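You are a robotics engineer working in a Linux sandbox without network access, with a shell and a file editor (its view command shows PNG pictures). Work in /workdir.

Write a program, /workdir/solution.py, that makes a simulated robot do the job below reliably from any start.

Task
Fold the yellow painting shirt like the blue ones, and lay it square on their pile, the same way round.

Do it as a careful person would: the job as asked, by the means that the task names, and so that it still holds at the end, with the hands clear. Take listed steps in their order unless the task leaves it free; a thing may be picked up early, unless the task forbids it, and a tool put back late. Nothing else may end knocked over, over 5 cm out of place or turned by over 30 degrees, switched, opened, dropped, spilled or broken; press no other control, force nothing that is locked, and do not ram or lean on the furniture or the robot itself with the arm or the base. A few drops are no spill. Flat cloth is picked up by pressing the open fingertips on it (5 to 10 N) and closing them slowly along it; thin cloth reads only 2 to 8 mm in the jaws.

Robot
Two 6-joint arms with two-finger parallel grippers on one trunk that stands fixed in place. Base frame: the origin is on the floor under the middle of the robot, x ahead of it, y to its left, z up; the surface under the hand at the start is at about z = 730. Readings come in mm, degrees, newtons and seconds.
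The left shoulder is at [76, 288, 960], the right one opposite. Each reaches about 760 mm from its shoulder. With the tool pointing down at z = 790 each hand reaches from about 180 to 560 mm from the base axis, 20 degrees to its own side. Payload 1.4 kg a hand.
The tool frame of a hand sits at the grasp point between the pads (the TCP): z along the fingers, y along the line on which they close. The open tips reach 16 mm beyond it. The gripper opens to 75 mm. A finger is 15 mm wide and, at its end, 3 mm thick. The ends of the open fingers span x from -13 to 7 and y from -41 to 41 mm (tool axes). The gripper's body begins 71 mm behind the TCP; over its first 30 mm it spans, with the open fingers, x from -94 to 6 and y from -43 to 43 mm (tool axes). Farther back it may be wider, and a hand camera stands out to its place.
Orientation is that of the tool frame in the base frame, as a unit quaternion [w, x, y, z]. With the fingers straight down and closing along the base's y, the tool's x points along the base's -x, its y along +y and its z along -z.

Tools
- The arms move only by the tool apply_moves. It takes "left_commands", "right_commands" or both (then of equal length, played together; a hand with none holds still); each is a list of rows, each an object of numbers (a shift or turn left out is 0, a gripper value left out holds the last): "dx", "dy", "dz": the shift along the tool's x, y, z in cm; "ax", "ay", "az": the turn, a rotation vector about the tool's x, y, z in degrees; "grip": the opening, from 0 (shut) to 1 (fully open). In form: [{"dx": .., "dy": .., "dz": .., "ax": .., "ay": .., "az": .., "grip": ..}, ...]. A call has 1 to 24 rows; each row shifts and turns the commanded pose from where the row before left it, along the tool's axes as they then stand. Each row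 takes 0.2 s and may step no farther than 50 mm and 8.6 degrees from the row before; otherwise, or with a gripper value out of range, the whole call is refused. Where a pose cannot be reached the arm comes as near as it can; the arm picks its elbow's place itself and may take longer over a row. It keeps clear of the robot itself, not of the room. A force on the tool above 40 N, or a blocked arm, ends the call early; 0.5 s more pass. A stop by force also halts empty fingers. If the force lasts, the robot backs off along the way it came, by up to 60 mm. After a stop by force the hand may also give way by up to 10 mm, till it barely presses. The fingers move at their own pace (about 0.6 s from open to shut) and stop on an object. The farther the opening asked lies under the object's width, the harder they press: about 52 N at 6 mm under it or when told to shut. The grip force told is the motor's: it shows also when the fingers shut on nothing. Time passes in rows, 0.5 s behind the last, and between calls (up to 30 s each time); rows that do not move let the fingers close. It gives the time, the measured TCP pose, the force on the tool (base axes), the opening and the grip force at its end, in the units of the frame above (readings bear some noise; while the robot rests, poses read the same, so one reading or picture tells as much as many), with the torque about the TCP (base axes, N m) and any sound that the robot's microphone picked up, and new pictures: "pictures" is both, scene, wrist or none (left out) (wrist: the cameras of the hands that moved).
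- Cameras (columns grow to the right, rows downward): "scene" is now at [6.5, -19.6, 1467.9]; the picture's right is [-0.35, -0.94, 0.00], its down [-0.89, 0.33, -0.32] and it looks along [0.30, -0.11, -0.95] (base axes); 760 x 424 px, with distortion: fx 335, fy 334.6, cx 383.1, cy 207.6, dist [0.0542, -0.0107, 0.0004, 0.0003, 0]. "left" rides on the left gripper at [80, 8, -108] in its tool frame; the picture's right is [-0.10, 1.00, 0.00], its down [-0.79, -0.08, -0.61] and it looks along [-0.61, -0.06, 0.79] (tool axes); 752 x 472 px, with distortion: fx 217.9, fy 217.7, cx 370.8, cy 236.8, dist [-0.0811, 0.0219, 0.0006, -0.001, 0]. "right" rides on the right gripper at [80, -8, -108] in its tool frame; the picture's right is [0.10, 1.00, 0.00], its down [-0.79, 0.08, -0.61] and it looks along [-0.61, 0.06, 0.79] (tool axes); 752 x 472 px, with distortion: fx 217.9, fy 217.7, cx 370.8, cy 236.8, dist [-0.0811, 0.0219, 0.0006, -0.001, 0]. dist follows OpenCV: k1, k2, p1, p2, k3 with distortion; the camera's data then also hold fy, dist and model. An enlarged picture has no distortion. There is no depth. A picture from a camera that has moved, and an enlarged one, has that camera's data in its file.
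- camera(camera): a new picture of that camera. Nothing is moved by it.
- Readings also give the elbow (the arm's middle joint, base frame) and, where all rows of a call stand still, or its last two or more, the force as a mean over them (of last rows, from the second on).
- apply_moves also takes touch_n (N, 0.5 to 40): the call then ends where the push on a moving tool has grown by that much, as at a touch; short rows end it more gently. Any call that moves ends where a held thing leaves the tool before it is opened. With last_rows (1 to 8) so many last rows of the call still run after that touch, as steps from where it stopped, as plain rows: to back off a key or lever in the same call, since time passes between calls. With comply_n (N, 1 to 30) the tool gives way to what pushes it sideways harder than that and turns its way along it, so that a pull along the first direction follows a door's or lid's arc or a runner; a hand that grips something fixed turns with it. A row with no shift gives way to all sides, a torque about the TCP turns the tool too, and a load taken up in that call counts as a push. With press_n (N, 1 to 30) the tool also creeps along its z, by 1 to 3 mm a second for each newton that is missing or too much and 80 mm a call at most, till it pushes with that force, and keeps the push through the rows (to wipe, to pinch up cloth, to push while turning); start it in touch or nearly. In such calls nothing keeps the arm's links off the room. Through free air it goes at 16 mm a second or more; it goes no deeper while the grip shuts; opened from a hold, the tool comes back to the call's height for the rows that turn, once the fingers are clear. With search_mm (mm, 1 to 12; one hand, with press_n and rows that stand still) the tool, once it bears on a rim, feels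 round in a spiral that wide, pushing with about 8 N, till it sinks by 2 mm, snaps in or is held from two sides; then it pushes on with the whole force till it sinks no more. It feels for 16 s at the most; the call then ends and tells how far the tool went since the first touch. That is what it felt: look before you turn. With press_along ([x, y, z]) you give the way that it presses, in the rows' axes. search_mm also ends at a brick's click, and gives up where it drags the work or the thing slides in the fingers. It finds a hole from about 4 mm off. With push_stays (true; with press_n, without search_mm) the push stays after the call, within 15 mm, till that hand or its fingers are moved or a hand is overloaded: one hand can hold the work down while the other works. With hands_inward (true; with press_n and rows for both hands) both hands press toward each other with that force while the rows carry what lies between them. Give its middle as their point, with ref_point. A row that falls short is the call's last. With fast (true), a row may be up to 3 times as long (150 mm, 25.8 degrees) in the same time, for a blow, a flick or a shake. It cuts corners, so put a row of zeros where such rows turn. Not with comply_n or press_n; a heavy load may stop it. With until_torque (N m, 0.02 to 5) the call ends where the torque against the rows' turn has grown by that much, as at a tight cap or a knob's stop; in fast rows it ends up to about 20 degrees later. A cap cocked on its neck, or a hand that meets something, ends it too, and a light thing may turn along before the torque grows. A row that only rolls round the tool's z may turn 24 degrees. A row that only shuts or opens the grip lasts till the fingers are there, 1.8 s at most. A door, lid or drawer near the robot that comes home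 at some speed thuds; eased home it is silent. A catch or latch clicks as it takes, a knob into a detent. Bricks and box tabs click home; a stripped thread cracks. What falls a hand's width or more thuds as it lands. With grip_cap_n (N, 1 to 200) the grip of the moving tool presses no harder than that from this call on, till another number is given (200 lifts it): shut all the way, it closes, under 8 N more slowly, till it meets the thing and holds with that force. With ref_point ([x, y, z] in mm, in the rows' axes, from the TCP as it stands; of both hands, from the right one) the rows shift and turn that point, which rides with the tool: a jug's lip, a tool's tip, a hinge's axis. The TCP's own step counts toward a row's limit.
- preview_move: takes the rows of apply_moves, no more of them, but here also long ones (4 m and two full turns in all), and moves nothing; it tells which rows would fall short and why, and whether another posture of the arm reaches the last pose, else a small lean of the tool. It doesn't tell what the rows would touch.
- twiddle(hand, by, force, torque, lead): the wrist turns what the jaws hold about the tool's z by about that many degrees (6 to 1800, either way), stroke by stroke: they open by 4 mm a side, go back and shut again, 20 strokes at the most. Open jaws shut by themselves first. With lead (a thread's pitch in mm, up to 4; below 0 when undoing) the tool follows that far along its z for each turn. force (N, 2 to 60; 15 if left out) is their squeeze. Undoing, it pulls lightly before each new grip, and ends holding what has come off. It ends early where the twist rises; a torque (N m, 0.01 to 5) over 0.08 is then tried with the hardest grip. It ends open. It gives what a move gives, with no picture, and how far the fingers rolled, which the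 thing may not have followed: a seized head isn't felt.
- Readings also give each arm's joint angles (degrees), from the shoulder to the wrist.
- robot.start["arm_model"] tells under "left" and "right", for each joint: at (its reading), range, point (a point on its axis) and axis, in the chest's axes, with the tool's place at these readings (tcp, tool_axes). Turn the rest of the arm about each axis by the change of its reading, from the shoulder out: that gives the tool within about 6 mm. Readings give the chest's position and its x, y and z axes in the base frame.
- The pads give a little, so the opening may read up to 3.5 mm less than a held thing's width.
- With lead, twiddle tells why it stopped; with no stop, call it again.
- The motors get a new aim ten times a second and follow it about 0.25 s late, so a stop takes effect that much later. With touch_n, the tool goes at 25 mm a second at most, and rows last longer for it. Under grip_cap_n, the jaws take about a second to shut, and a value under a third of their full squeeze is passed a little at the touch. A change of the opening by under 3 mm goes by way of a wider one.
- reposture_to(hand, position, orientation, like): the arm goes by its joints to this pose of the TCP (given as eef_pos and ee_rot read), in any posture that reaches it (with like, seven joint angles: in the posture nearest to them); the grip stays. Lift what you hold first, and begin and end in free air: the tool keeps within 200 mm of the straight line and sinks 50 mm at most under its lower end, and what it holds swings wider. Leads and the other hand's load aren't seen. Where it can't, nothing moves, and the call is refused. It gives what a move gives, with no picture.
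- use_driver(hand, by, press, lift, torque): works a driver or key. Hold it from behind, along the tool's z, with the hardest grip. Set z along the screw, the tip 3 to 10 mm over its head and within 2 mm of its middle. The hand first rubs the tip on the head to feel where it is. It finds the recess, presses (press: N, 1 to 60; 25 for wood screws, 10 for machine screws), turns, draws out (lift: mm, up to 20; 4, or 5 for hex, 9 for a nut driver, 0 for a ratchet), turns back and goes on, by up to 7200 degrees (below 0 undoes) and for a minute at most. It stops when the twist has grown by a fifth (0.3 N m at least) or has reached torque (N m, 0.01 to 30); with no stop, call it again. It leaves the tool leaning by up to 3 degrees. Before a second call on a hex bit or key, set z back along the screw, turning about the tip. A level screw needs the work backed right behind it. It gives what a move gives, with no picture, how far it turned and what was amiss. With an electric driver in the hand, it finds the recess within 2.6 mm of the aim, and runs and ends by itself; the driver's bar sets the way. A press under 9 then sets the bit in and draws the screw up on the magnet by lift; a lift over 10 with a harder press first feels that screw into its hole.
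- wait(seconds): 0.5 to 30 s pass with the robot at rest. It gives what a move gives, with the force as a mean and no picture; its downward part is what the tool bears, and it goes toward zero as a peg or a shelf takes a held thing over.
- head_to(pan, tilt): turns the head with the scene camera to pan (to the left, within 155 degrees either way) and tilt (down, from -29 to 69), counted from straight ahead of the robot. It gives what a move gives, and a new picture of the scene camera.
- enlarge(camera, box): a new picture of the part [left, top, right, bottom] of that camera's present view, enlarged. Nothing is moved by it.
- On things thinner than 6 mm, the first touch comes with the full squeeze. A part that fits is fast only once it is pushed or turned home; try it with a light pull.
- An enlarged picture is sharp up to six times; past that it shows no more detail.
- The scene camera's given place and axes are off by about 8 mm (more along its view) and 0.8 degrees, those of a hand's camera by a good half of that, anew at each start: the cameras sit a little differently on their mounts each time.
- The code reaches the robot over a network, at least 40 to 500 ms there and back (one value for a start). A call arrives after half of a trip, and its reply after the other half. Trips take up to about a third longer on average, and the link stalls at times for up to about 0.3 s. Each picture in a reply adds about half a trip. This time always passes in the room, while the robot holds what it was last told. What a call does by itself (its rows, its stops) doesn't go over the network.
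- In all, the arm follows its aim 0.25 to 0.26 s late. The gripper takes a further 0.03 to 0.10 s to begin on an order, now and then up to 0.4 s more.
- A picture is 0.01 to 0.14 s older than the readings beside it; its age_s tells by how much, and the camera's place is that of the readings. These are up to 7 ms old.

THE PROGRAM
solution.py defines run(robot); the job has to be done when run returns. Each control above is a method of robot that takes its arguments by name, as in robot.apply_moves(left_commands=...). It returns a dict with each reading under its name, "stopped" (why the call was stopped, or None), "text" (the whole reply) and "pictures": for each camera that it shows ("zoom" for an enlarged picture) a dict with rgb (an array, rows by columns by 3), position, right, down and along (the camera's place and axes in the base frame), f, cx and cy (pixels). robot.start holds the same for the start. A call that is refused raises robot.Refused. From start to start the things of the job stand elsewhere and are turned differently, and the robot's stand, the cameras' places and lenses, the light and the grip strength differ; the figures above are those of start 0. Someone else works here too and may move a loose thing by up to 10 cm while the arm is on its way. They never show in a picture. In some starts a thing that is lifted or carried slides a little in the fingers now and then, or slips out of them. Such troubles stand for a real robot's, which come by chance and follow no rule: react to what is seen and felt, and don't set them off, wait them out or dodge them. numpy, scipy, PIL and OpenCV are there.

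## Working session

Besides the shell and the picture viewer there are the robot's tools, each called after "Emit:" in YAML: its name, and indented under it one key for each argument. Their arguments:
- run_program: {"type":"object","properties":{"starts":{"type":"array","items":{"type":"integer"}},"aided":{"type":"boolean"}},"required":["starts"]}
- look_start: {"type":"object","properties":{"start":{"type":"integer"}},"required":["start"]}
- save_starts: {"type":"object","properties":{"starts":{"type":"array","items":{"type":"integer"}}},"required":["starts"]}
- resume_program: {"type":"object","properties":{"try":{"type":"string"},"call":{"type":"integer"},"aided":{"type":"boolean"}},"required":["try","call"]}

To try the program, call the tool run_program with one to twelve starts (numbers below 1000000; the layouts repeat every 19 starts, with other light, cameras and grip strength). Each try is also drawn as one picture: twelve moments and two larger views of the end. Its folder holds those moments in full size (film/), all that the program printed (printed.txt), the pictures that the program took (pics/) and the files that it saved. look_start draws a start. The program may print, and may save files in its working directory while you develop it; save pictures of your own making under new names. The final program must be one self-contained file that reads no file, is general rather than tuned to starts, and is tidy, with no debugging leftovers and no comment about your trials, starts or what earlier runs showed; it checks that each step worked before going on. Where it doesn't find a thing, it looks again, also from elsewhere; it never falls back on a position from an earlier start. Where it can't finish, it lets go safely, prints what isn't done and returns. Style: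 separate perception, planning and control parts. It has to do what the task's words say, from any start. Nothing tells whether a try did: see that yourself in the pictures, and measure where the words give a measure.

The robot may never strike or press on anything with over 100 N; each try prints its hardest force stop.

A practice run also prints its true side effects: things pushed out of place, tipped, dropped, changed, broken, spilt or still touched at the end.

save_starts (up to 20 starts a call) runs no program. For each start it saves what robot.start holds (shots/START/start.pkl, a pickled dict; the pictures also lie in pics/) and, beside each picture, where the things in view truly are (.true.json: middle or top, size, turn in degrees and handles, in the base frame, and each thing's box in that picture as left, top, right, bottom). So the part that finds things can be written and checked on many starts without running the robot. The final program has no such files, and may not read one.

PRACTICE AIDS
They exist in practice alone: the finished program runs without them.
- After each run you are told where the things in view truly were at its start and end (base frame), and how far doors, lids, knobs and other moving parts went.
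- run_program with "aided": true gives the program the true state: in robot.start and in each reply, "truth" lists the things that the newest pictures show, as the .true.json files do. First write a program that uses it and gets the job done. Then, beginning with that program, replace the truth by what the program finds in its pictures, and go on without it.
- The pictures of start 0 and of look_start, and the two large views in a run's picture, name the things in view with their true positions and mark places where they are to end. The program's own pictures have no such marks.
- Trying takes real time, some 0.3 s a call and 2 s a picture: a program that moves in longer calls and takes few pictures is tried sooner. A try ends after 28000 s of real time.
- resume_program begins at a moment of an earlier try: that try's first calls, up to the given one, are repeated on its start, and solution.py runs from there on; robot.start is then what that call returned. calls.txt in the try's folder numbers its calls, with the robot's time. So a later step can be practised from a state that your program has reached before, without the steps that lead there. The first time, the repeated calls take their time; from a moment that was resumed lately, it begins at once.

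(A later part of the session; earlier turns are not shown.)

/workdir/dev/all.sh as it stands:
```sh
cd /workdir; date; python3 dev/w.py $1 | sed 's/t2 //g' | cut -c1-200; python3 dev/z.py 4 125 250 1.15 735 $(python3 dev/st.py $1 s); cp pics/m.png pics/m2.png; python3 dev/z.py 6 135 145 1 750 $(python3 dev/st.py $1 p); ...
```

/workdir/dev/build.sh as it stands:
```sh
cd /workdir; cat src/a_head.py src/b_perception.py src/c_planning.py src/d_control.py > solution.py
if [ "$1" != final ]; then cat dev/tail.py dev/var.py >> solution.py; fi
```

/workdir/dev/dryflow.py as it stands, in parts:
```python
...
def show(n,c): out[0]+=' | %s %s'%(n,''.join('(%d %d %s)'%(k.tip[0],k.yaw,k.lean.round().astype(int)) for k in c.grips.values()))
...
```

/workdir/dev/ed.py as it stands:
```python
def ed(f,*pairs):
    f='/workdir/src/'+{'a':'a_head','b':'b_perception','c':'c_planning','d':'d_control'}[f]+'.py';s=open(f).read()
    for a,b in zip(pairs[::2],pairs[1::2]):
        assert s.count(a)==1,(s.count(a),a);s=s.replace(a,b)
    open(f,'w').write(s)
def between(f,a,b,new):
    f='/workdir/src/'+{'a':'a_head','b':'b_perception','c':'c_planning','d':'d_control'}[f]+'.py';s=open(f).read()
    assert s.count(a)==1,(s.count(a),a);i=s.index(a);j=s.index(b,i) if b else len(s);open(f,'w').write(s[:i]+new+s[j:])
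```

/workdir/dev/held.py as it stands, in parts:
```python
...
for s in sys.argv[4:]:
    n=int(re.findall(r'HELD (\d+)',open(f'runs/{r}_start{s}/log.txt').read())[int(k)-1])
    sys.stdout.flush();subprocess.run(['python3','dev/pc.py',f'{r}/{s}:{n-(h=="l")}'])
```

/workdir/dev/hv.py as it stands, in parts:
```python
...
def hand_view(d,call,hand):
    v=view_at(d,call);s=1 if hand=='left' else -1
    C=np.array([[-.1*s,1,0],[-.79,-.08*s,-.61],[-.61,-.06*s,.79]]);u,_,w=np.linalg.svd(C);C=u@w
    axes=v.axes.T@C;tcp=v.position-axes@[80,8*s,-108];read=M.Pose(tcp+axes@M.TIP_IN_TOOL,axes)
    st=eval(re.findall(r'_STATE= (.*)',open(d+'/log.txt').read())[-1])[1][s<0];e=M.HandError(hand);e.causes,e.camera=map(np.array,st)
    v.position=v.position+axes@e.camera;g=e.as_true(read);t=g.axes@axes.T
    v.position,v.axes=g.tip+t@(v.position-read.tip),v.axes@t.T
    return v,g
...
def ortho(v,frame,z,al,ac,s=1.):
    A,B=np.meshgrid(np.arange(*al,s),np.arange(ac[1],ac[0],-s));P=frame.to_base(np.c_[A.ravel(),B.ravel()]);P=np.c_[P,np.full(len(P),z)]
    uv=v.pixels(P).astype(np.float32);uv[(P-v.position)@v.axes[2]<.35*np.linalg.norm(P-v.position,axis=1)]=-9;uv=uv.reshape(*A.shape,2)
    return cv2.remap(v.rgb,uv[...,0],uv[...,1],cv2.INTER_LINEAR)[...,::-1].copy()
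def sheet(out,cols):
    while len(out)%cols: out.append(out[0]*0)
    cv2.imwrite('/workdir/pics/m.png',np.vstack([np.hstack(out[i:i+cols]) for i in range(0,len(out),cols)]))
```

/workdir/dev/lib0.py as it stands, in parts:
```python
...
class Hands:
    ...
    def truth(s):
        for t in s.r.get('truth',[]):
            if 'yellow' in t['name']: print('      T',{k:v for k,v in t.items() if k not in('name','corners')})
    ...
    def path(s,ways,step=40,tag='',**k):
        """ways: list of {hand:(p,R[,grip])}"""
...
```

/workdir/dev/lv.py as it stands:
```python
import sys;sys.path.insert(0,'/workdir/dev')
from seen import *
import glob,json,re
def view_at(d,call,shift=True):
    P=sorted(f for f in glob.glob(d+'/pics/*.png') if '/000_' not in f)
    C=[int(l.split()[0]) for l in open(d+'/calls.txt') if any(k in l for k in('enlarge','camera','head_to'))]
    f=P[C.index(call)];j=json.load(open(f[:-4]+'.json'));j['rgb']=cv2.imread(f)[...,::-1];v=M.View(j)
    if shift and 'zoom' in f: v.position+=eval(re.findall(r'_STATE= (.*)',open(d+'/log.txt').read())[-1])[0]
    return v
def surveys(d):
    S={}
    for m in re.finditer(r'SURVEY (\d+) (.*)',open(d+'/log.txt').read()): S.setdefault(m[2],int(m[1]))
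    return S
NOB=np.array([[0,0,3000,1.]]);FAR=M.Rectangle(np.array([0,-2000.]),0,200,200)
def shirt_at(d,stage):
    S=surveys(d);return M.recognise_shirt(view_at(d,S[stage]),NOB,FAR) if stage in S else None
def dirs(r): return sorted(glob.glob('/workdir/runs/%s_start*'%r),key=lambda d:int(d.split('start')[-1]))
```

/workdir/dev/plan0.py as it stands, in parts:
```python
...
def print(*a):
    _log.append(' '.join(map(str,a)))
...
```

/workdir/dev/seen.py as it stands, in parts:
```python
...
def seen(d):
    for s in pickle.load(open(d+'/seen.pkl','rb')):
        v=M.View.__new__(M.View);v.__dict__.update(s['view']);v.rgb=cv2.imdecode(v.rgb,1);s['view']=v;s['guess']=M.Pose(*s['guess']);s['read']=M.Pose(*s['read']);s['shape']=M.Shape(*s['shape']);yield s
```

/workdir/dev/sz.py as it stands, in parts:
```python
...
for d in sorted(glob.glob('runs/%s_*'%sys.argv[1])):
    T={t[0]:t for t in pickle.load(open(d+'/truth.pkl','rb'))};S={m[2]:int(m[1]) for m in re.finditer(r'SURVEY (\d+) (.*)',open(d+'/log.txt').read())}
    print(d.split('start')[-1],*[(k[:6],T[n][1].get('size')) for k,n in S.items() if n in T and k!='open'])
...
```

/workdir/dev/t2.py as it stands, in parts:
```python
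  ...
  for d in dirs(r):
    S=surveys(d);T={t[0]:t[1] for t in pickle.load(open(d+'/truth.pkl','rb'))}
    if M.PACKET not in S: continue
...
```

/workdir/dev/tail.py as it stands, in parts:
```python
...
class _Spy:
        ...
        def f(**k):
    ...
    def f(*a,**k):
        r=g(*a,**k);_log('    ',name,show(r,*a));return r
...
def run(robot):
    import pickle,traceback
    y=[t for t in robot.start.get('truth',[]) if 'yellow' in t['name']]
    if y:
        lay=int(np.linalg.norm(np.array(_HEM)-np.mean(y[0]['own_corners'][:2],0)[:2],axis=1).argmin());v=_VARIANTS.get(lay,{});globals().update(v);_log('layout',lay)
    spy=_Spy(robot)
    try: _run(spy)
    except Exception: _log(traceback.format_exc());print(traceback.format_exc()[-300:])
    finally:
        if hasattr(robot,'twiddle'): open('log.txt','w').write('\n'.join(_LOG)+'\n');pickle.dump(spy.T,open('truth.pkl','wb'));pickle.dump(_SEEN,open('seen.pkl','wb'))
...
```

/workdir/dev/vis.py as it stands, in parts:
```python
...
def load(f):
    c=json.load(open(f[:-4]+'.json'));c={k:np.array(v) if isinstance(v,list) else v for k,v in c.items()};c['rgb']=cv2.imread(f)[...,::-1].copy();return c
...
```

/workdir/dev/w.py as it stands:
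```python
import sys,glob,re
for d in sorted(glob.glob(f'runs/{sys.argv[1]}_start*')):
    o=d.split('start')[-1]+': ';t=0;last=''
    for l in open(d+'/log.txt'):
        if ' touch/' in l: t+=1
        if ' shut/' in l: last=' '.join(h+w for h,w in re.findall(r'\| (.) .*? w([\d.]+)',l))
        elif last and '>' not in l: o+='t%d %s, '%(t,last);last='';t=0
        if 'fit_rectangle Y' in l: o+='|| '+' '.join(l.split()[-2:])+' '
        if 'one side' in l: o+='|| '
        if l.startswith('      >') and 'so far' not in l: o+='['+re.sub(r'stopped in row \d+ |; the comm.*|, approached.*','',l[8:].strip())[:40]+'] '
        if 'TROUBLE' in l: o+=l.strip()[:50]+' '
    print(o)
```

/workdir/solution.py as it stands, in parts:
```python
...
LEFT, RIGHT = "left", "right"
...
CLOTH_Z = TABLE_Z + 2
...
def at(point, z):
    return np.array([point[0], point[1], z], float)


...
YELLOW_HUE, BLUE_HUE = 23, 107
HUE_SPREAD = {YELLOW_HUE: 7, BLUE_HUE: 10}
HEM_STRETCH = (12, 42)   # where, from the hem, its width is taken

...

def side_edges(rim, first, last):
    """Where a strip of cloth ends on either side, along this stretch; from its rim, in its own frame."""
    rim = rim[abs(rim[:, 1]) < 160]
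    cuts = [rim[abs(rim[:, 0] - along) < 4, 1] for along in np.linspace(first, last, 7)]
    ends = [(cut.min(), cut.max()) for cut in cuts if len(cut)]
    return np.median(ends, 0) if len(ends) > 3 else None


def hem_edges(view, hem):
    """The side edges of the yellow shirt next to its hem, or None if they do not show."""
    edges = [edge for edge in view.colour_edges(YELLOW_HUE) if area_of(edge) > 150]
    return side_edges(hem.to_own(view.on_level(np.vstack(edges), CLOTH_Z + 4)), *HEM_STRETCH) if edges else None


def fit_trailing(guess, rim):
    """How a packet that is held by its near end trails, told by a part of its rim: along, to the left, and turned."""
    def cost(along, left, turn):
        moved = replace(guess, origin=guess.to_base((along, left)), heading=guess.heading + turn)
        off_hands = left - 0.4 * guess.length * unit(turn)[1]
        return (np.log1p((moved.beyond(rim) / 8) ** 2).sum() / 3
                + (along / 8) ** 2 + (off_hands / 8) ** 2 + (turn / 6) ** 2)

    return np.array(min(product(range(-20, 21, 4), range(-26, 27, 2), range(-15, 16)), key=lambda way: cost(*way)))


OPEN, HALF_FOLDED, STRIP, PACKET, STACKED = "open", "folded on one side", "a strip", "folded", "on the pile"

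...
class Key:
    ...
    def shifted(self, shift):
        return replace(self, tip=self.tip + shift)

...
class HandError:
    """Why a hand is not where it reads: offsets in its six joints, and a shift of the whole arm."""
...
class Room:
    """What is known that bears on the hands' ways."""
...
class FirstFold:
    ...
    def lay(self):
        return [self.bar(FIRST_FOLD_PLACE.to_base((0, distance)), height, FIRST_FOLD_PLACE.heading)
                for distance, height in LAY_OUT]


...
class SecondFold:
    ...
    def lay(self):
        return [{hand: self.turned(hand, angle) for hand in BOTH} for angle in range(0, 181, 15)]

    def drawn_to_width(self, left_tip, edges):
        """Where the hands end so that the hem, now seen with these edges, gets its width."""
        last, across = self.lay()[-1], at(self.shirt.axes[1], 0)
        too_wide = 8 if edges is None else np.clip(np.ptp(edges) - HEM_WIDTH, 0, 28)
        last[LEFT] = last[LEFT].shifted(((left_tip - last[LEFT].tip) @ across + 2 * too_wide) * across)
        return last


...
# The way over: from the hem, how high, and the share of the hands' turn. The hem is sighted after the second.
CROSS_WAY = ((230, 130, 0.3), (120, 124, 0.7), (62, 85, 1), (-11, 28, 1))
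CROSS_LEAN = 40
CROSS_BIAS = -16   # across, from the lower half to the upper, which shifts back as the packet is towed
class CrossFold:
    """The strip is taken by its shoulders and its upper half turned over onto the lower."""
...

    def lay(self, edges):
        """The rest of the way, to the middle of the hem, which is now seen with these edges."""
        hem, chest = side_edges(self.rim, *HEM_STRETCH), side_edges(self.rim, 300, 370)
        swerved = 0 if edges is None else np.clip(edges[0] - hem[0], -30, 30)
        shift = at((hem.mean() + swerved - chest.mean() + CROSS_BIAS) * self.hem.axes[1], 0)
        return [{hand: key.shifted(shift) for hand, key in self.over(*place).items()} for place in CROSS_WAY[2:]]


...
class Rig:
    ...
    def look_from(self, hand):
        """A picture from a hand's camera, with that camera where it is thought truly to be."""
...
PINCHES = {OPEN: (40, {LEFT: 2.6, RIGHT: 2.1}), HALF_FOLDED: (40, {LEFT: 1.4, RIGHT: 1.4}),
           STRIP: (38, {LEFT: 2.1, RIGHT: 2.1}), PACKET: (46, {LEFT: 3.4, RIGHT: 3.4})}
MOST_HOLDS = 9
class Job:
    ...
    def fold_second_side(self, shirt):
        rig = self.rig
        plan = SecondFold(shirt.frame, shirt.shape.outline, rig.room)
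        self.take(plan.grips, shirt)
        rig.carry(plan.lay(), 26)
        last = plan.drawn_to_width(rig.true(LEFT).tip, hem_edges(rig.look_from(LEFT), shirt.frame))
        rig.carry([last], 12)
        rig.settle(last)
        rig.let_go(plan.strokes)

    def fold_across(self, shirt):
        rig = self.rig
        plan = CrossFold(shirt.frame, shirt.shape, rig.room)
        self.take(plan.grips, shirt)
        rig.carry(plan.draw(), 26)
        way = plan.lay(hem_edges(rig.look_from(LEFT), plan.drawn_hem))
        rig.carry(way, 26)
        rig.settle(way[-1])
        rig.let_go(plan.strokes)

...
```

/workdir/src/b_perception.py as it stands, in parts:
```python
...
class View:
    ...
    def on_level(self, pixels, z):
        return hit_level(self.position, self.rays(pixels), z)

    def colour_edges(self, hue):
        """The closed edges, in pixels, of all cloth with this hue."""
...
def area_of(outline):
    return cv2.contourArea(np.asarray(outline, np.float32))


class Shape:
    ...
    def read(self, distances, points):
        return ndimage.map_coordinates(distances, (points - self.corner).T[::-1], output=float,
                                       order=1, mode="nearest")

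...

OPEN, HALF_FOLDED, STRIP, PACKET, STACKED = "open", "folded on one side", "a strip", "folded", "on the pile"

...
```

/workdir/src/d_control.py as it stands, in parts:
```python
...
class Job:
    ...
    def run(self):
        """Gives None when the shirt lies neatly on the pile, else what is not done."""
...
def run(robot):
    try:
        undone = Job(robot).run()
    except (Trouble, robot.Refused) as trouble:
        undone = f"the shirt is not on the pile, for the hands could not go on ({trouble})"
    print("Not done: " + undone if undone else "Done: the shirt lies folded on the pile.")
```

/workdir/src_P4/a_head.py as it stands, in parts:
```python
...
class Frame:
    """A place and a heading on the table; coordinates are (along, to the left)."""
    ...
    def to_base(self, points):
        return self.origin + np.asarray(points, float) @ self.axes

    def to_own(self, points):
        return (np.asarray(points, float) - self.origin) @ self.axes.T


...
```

View /workdir/pics/m3.png

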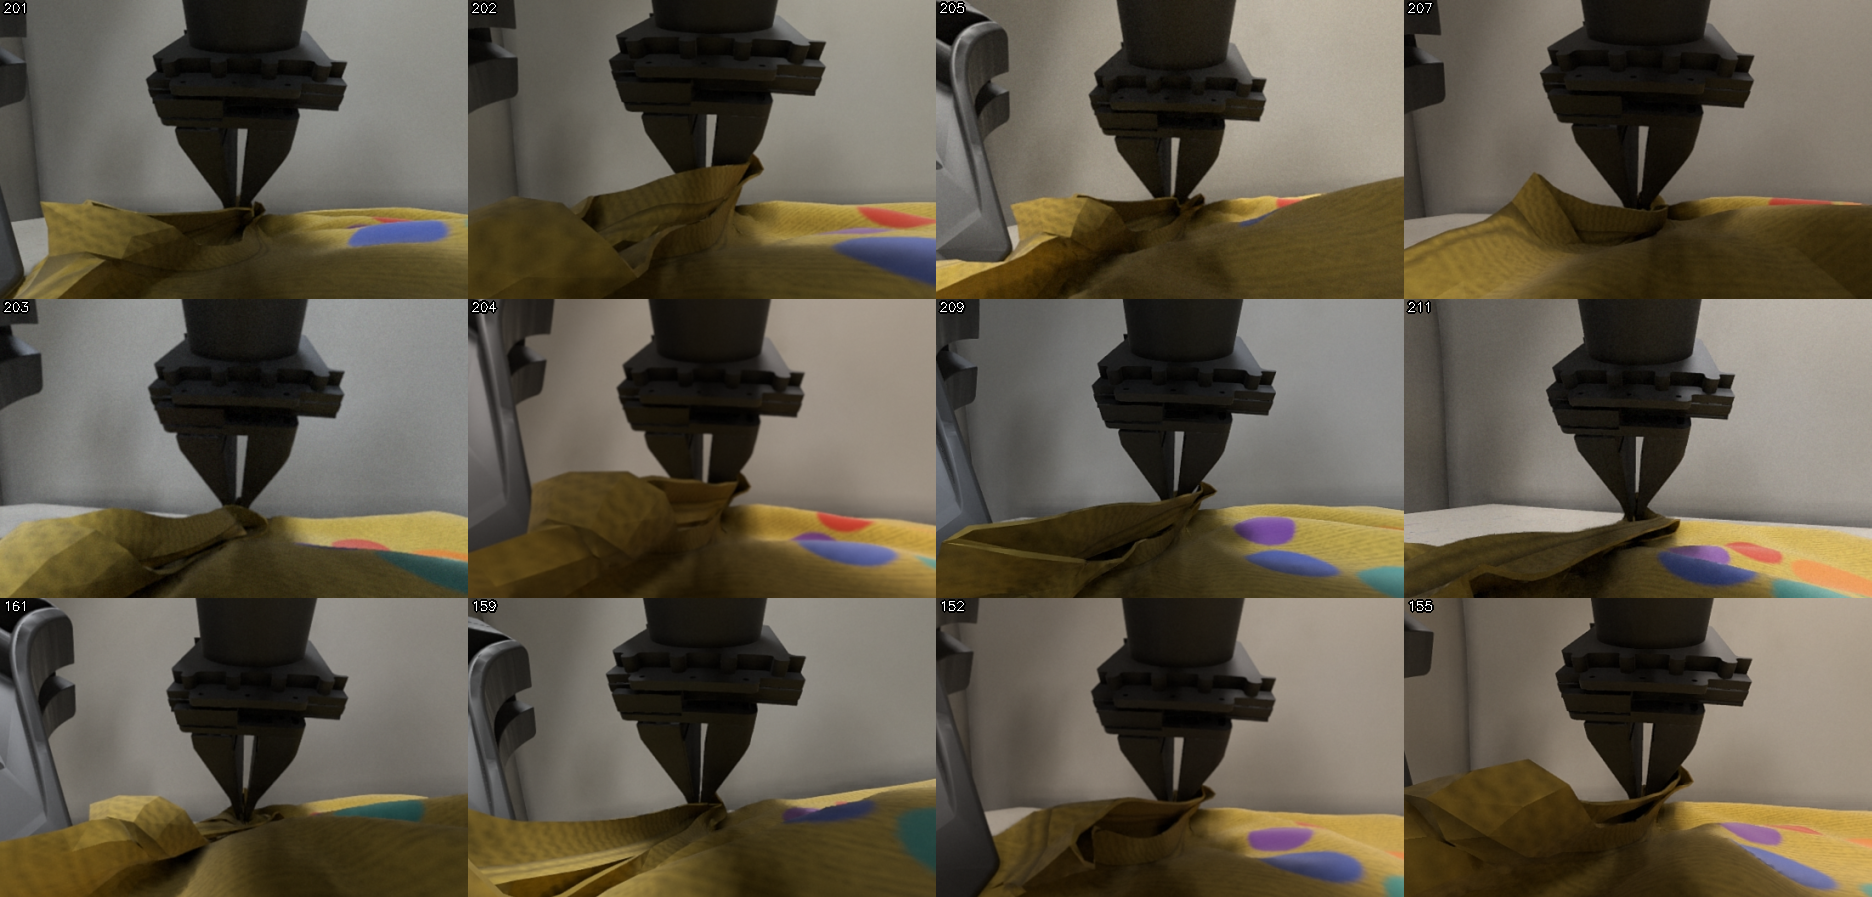

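View /workdir/pics/m.png

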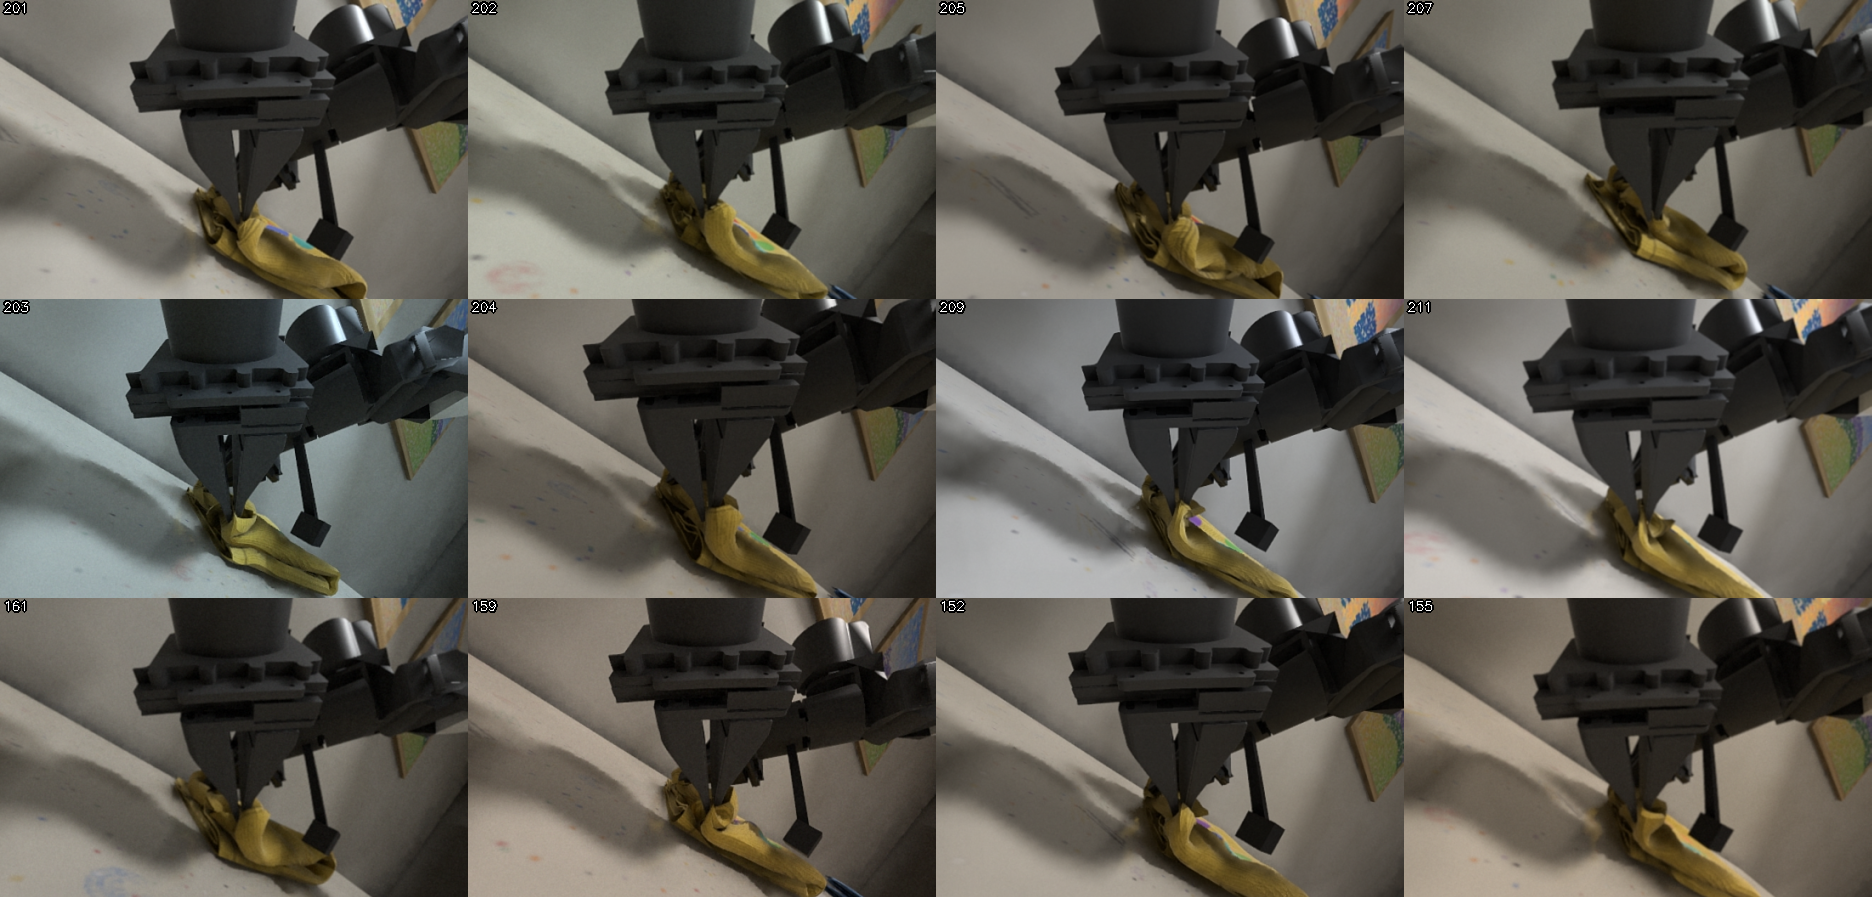

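```bash
cd /workdir && cat > dev/t8.py <<'E'
from hv import *
from multiprocessing import Pool
np.set_printoptions(precision=0,suppress=True,linewidth=200)
def one(d):
    S=surveys(d);T={t[0]:t[1] for t in pickle.load(open(d+'/truth.pkl','rb'))}
    s=shirt_at(d,M.STRIP);strip=s.frame;hem=M.Frame(strip.to_base((-strip.length/2,0)),strip.heading);dr=max(0,hem.origin[1]-110);end=M.Frame(hem.to_base((dr,0)),hem.heading)
    n=int(re.search(r'^(\d+) \S+ carry/fold_across',open(d+'/log.txt').read(),re.M)[1])+1
    v,g=hand_view(d,n,'left')
    E=[e for e in v.colour_edges(M.YELLOW_HUE) if M.area_of(e)>150];rim=end.to_own(v.on_level(np.vstack(E),M.CLOTH_Z+4))
    ends=[rim[abs(rim[:,1]-c)<5,0].min() for c in range(-60,61,15) if (abs(rim[:,1]-c)<5).any()]
    row=[np.median(ends),ends[0],ends[-1]]
    if T:
        a,b=T[S[M.STRIP]],T[S[M.PACKET]];o=lambda f,p:f.to_own(np.array(p)[...,:2])
        row+=[o(end,b['own_corners'][:2]).mean(0)[0],o(end,b['neck'])[0]]
    else: row+=[np.nan]*2
    im=ortho(v,end,736,(-80,160),(-130,130),1.3);cv2.line(im,(int(80/1.3),0),(int(80/1.3),300),(0,0,255),1);cv2.putText(im,d[-3:],(3,12),0,.45,(0,0,255),1)
    return d[-3:],np.array(row),im
with Pool(4) as p: R=p.map(one,sum([dirs(r) for r in sys.argv[1:]],[]))
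for i in range(0,len(R),3): print(*[(r[0]+' '+str(r[1])).ljust(38) for r in R[i:i+3]])
A=np.array([r[1] for r in R]);A=A[~np.isnan(A).any(1)]
if len(A): print(A.mean(0),A.std(0));print((100*np.corrcoef(A.T)).round())
sheet([r[2] for r in R[-24:]],8)
E
python3 dev/t8.py 026 027 028 029
```

```text
112 [  4.  13.  -2.  -7. -49.]         113 [ -2.  -2.  -3. -30. -56.]         114 [  1.   1.  -8.  -5. -45.]        
115 [ -9.  -9. -17. -17. -52.]         116 [ -6.  -6. -15. -16. -43.]         117 [ -2.  -3. -15. -13. -39.]        
118 [ -0.  -0.  -7. -13. -60.]         119 [  4.   8. -14. -14. -51.]         120 [ -3.  -5. -10.  -6. -43.]        
121 [  4.   4.  -0. -20. -75.]         122 [  5.   5.  -8.  -5. -41.]         123 [  4.   4.  -5. -21. -61.]        
124 [ -1.   1. -11. -34. -77.]         125 [  1.   7.  -5. -22. -91.]         126 [  2.   3. -10. -19. -60.]        
127 [ -7.  -3. -17. -16. -41.]         128 [  1.   1. -10. -20. -53.]         129 [  4.   5.   1.  -3. -59.]        
130 [ -6.  -0. -16. -12. -50.]         131 [  1.   2. -13. -10. -64.]         134 [ -8.  -3. -17. -19. -56.]        
138 [ 12.  15.   1. -10. -92.]         140 [ -6.  -3. -17. -17. -51.]         150 [-11.  -5. -30. -24. -21.]        
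152 [ -1.   4.  -7.  -3. -47.]         153 [ -0.   2.  -1. -14. -64.]         154 [ 11.  17.   2.   7. -50.]        
155 [  9.  11.  -4.  -5. -46.]         156 [ -3.  -4. -17. -26. -67.]         157 [ 13.  15.   0.  -8. -66.]        
158 [ -0.   3. -10. -14. -64.]         159 [ -4.  -7.  -6. -15. -37.]         160 [  8.  10.  -2.   3. -59.]        
161 [ -3.  -3. -15. -42. -30.]         162 [ -1.   3.  -8. -18. -58.]         169 [  1.   0.  -5.  -7. -49.]        
201 [ -8. -12. -14.  nan  nan]         202 [-1. -1. -7. nan nan]              203 [ 6. 10. -2. nan nan]             
204 [ -1.  -1. -12.  nan  nan]         205 [-7. -8. -5. nan nan]              206 [ 4.  5.  0. nan nan]             
207 [ -5.  -1. -15.  nan  nan]         208 [ 0. -1. -7. nan nan]              209 [ 1.  2. -5. nan nan]             
210 [-1.  1. -5. nan nan]              211 [ 2.  6. -4. nan nan]              214 [ -6.  -5. -21.  nan  nan]        
[  0.   2.  -9. -14. -55.] [ 6.  7.  7. 10. 15.]
[[100.  91.  80.  51. -43.]
 [ 91. 100.  69.  52. -43.]
 [ 80.  69. 100.  47. -49.]
 [ 51.  52.  47. 100.   5.]
 [-43. -43. -49.   5. 100.]]
```

View /workdir/pics/m.png

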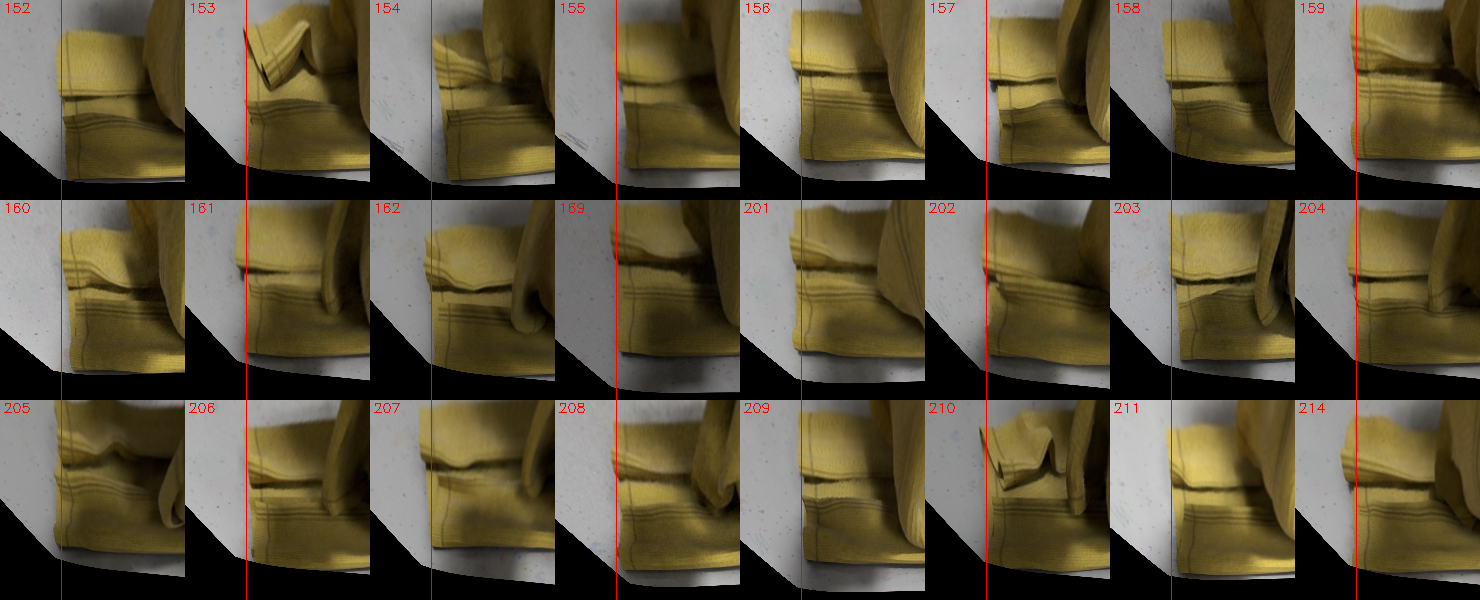

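```bash
cd /workdir && cat > dev/t9.py <<'E'
import re,sys,glob,pickle,numpy as np,subprocess
R=[]
for r in sys.argv[1:]:
    for l in subprocess.run(['python3','dev/w.py',r],capture_output=True,text=True).stdout.split('\n'):
        if not l.strip(): continue
        s=l.split(':')[0];P=l.replace('t2 ','').split('||');k=[i for i,p in enumerate(P) if re.search(r' 4\d\dx',p)][-1]
        L=re.findall(r'l([\d.]+)',P[k]);Rr=re.findall(r'r([\d.]+)',P[k]);pk=re.search(r'h(\S+) (\d+)x(\d+)',P[k+1])
        d=f'runs/{r}_start{s}';T={t[0]:t[1] for t in pickle.load(open(d+'/truth.pkl','rb'))};S={}
        for m in re.finditer(r'SURVEY (\d+) (.*)',open(d+'/log.txt').read()): S.setdefault(m[2],int(m[1]))
        top='%d %d'%(T[S['folded']]['top_z']-730,T[S['on the pile']]['top_z']-772) if T else ''
        R.append((float(L[-1]),'%s L%s R%s h%s %sx%s top %s'%(s,'/'.join(L),Rr[-1],pk[1][:2],pk[2],pk[3],top)))
R=[r[1].ljust(48) for r in sorted(R)];n=(len(R)+2)//3
for i in range(n): print(*R[i::n])
E
python3 dev/t9.py 025 026 027 028 029
```

```text
107 L2.1 R3.0 h87 197x186 top 54 34              118 L2.6 R4.4 h83 217x184 top 42 42              121 L3.3 R3.0 h92 226x180 top 51 49             
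113 L2.1 R4.4 h83 208x186 top 43 35              124 L2.6 R4.0 h88 214x185 top 57 44              123 L3.5 R2.2 h75 216x188 top 35 33             
117 L2.1 R2.9 h78 211x180 top 35 35              202 L2.6 R2.8 h81 205x187 top                    127 L3.5 R2.6 h78 210x195 top 42 41             
100 L2.2 R3.8 h94 208x193 top 40 35              111 L2.0/2.7 R3.1 h82 219x181 top 32 36          131 L3.5 R3.2 h86 226x193 top 43 35             
101 L2.2 R2.2 h86 198x188 top 50 33              203 L1.8/2.7 R3.9 h87 219x181 top                204 L3.5 R3.1 h87 218x181 top                   
106 L2.2 R3.3 h88 211x182 top 43 32              214 L2.7 R3.1 h80 212x186 top                    110 L3.6 R3.6 h87 215x191 top 35 35             
112 L2.2 R3.5 h83 216x195 top 48 36              169 L2.8 R4.8 h86 219x189 top 41 34              138 L3.6 R4.2 h90 233x212 top 59 47             
130 L2.2 R2.6 h81 213x194 top 34 35              128 L2.9 R3.6 h83 214x188 top 43 33              152 L1.9/3.6 R3.4 h81 219x189 top 36 32         
156 L0.0/2.2 R4.3 h90 217x177 top 37 35          129 L0.0/2.9 R4.4 h80 225x182 top 35 35          162 L3.6 R3.1 h78 218x185 top 36 32             
201 L2.2 R3.6 h86 205x179 top                    210 L2.9 R3.2 h83 211x179 top                    157 L3.7 R4.1 h87 230x180 top 35 33             
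205 L2.2 R3.7 h85 208x187 top                    125 L3.0 R3.5 h91 231x186 top 54 46              102 L3.8 R3.2 h87 212x184 top 39 36             
150 L2.3 R4.6 h83 202x191 top 43 33              158 L3.0 R3.5 h90 212x182 top 41 34              155 L1.9/3.8 R3.0 h85 220x185 top 32 36         
207 L2.3 R3.8 h89 201x190 top                    109 L3.1 R2.2 h81 208x179 top 36 34              119 L2.0/4.0 R4.0 h83 219x186 top 38 35         
103 L2.4 R3.3 h91 207x190 top 38 31              120 L3.1 R3.2 h79 210x187 top 35 35              160 L1.8/4.0 R3.6 h80 225x179 top 34 33         
116 L2.5 R3.4 h80 211x192 top 39 41              159 L3.1 R2.9 h77 207x173 top 36 35              104 L2.0/4.1 R4.3 h86 212x190 top 38 33         
140 L2.5 R2.6 h85 211x201 top 44 38              115 L3.2 R3.5 h83 218x186 top 37 34              105 L4.1 R3.4 h88 212x186 top 45 33             
161 L2.5 R4.0 h94 195x183 top 48 37              126 L3.2 R3.6 h82 220x186 top 37 42              154 L1.9/4.3 R3.7 h83 223x173 top 39 35         
208 L2.5 R3.7 h85 224x175 top                    134 L3.2 R4.1 h80 219x188 top 38 37              209 L4.4 R3.4 h84 224x179 top                   
108 L2.6 R4.7 h86 214x185 top 38 32              153 L3.2 R3.6 h88 222x175 top 39 34              211 L1.5/4.9 R3.4 h82 226x181 top               
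114 L2.6 R4.3 h84 217x186 top 39 33              206 L3.2 R3.4 h85 217x179 top                    122 L5.8 R2.9 h79 216x183 top 34 31             
```

```bash
cd /workdir && python3 - <<'E'
import sys;sys.path.insert(0,'dev')
from ed import *
between('b','def side_edges','def fit_trailing','''def side_edges(rim, first, last):
    """Where a strip of cloth ends on either side, along this stretch; from its rim, in its own frame."""
    rim = rim[abs(rim[:, 1]) < 160]
    cuts = [rim[abs(rim[:, 0] - along) < 4, 1] for along in np.linspace(first, last, 7)]
    ends = [(cut.min(), cut.max()) for cut in cuts if len(cut)]
    return np.median(ends, 0) if len(ends) > 3 else None


@dataclass
class Hem:
    """Where the shirt ends, and its two side edges next to that, in a frame along the shirt."""
    end: float
    sides: np.ndarray


def find_hem(view, frame):
    """The yellow shirt's hem, which lies near the origin of this frame; None if it does not show."""
    edges = [edge for edge in view.colour_edges(YELLOW_HUE) if area_of(edge) > 150]
    if not edges:
        return None
    rim = frame.to_own(view.on_level(np.vstack(edges), CLOTH_Z + 4))
    ends, sides = side_edges(rim[:, ::-1], -54, 54), side_edges(rim, *HEM_STRETCH)
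    return None if ends is None or sides is None else Hem(ends[0], sides)


''')
ed('c','''left_tip, edges):
        """Where the hands end so that the hem, now seen with these edges, gets its width."""''','''left_tip, seen):
        """Where the hands end so that the hem, as it is now seen, gets its width."""''',
'8 if edges is None else np.clip(np.ptp(edges)','8 if seen is None else np.clip(np.ptp(seen.sides)','(-11, 28, 1))','(-14, 28, 1))')
between('c','    def lay(self, edges)','        return [{hand: key.shifted(shift)','''    def lay(self, seen):
        """The rest of the way, to the middle of the hem as it is now seen."""
        sides, chest = side_edges(self.rim, *HEM_STRETCH), side_edges(self.rim, *CHEST_STRETCH)
        strayed = np.zeros(2) if seen is None else np.clip((seen.end, seen.sides[0] - sides[0]), -30, 30)
        shift = at((strayed + (0, sides.mean() - chest.mean() + CROSS_BIAS)) @ self.hem.axes, 0)
''')
ed('b','HEM_STRETCH = (12, 42)   # where, from the hem, its width is taken','HEM_STRETCH, CHEST_STRETCH = (12, 42), (300, 370)   # where widths are taken, from the hem')
ed('d','hem_edges(rig.look_from(LEFT), shirt','find_hem(rig.look_from(LEFT), shirt','hem_edges(rig.look_from(LEFT), plan','find_hem(rig.look_from(LEFT), plan','STRIP: (38, {LEFT: 2.1,','STRIP: (38, {LEFT: 2.9,')
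E
sh dev/build.sh; grep -n hem_edges solution.py; cat > dev/t10.py <<'E'
from hv import *
for d in dirs('029')[:5]:
    s=shirt_at(d,M.STRIP);room=M.Room({h:M.HandError(h) for h in M.BOTH},FAR);p=M.CrossFold(s.frame,s.shape,room)
    n=int(re.search(r'^(\d+) \S+ carry/fold_across',open(d+'/log.txt').read(),re.M)[1])+1
    h=M.find_hem(hand_view(d,n,'left')[0],p.drawn_hem);print(d[-3:],h,[p.drawn_hem.to_own(k.tip[:2]) for k in p.lay(h)[-1].values()],[p.drawn_hem.to_own(k.tip[:2]) for k in p.lay(None)[-1].values()])
E
python3 dev/t10.py
```

```text
201 Hem(end=np.float64(-7.847686045150781), sides=array([-67.9, 120.7])) [array([-23.2, -57.4]), array([-20.5,  71.5])] [array([-15.4, -70.1]), array([-12.6,  58.8])]
202 Hem(end=np.float64(-1.2010037916367524), sides=array([-73.6, 113.3])) [array([-17.9, -64.6]), array([-12.5,  61.1])] [array([-16.7, -58.7]), array([-11.3,  67. ])]
203 Hem(end=np.float64(6.417285077060775), sides=array([-77.1, 111.8])) [array([-13.1, -69.2]), array([-2. , 66.3])] [array([-19.5, -69.4]), array([-8.5, 66. ])]
204 Hem(end=np.float64(-1.7643390492826991), sides=array([-82.8, 116.7])) [array([-18.6, -68.5]), array([-12.9,  60. ])] [array([-16.8, -66.6]), array([-11.2,  61.9])]
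205 Hem(end=np.float64(-7.473384672539985), sides=array([-63.2, 127. ])) [array([-23.7, -51.3]), array([-19.3,  74.8])] [array([-16.2, -68.5]), array([-11.8,  57.6])]
```

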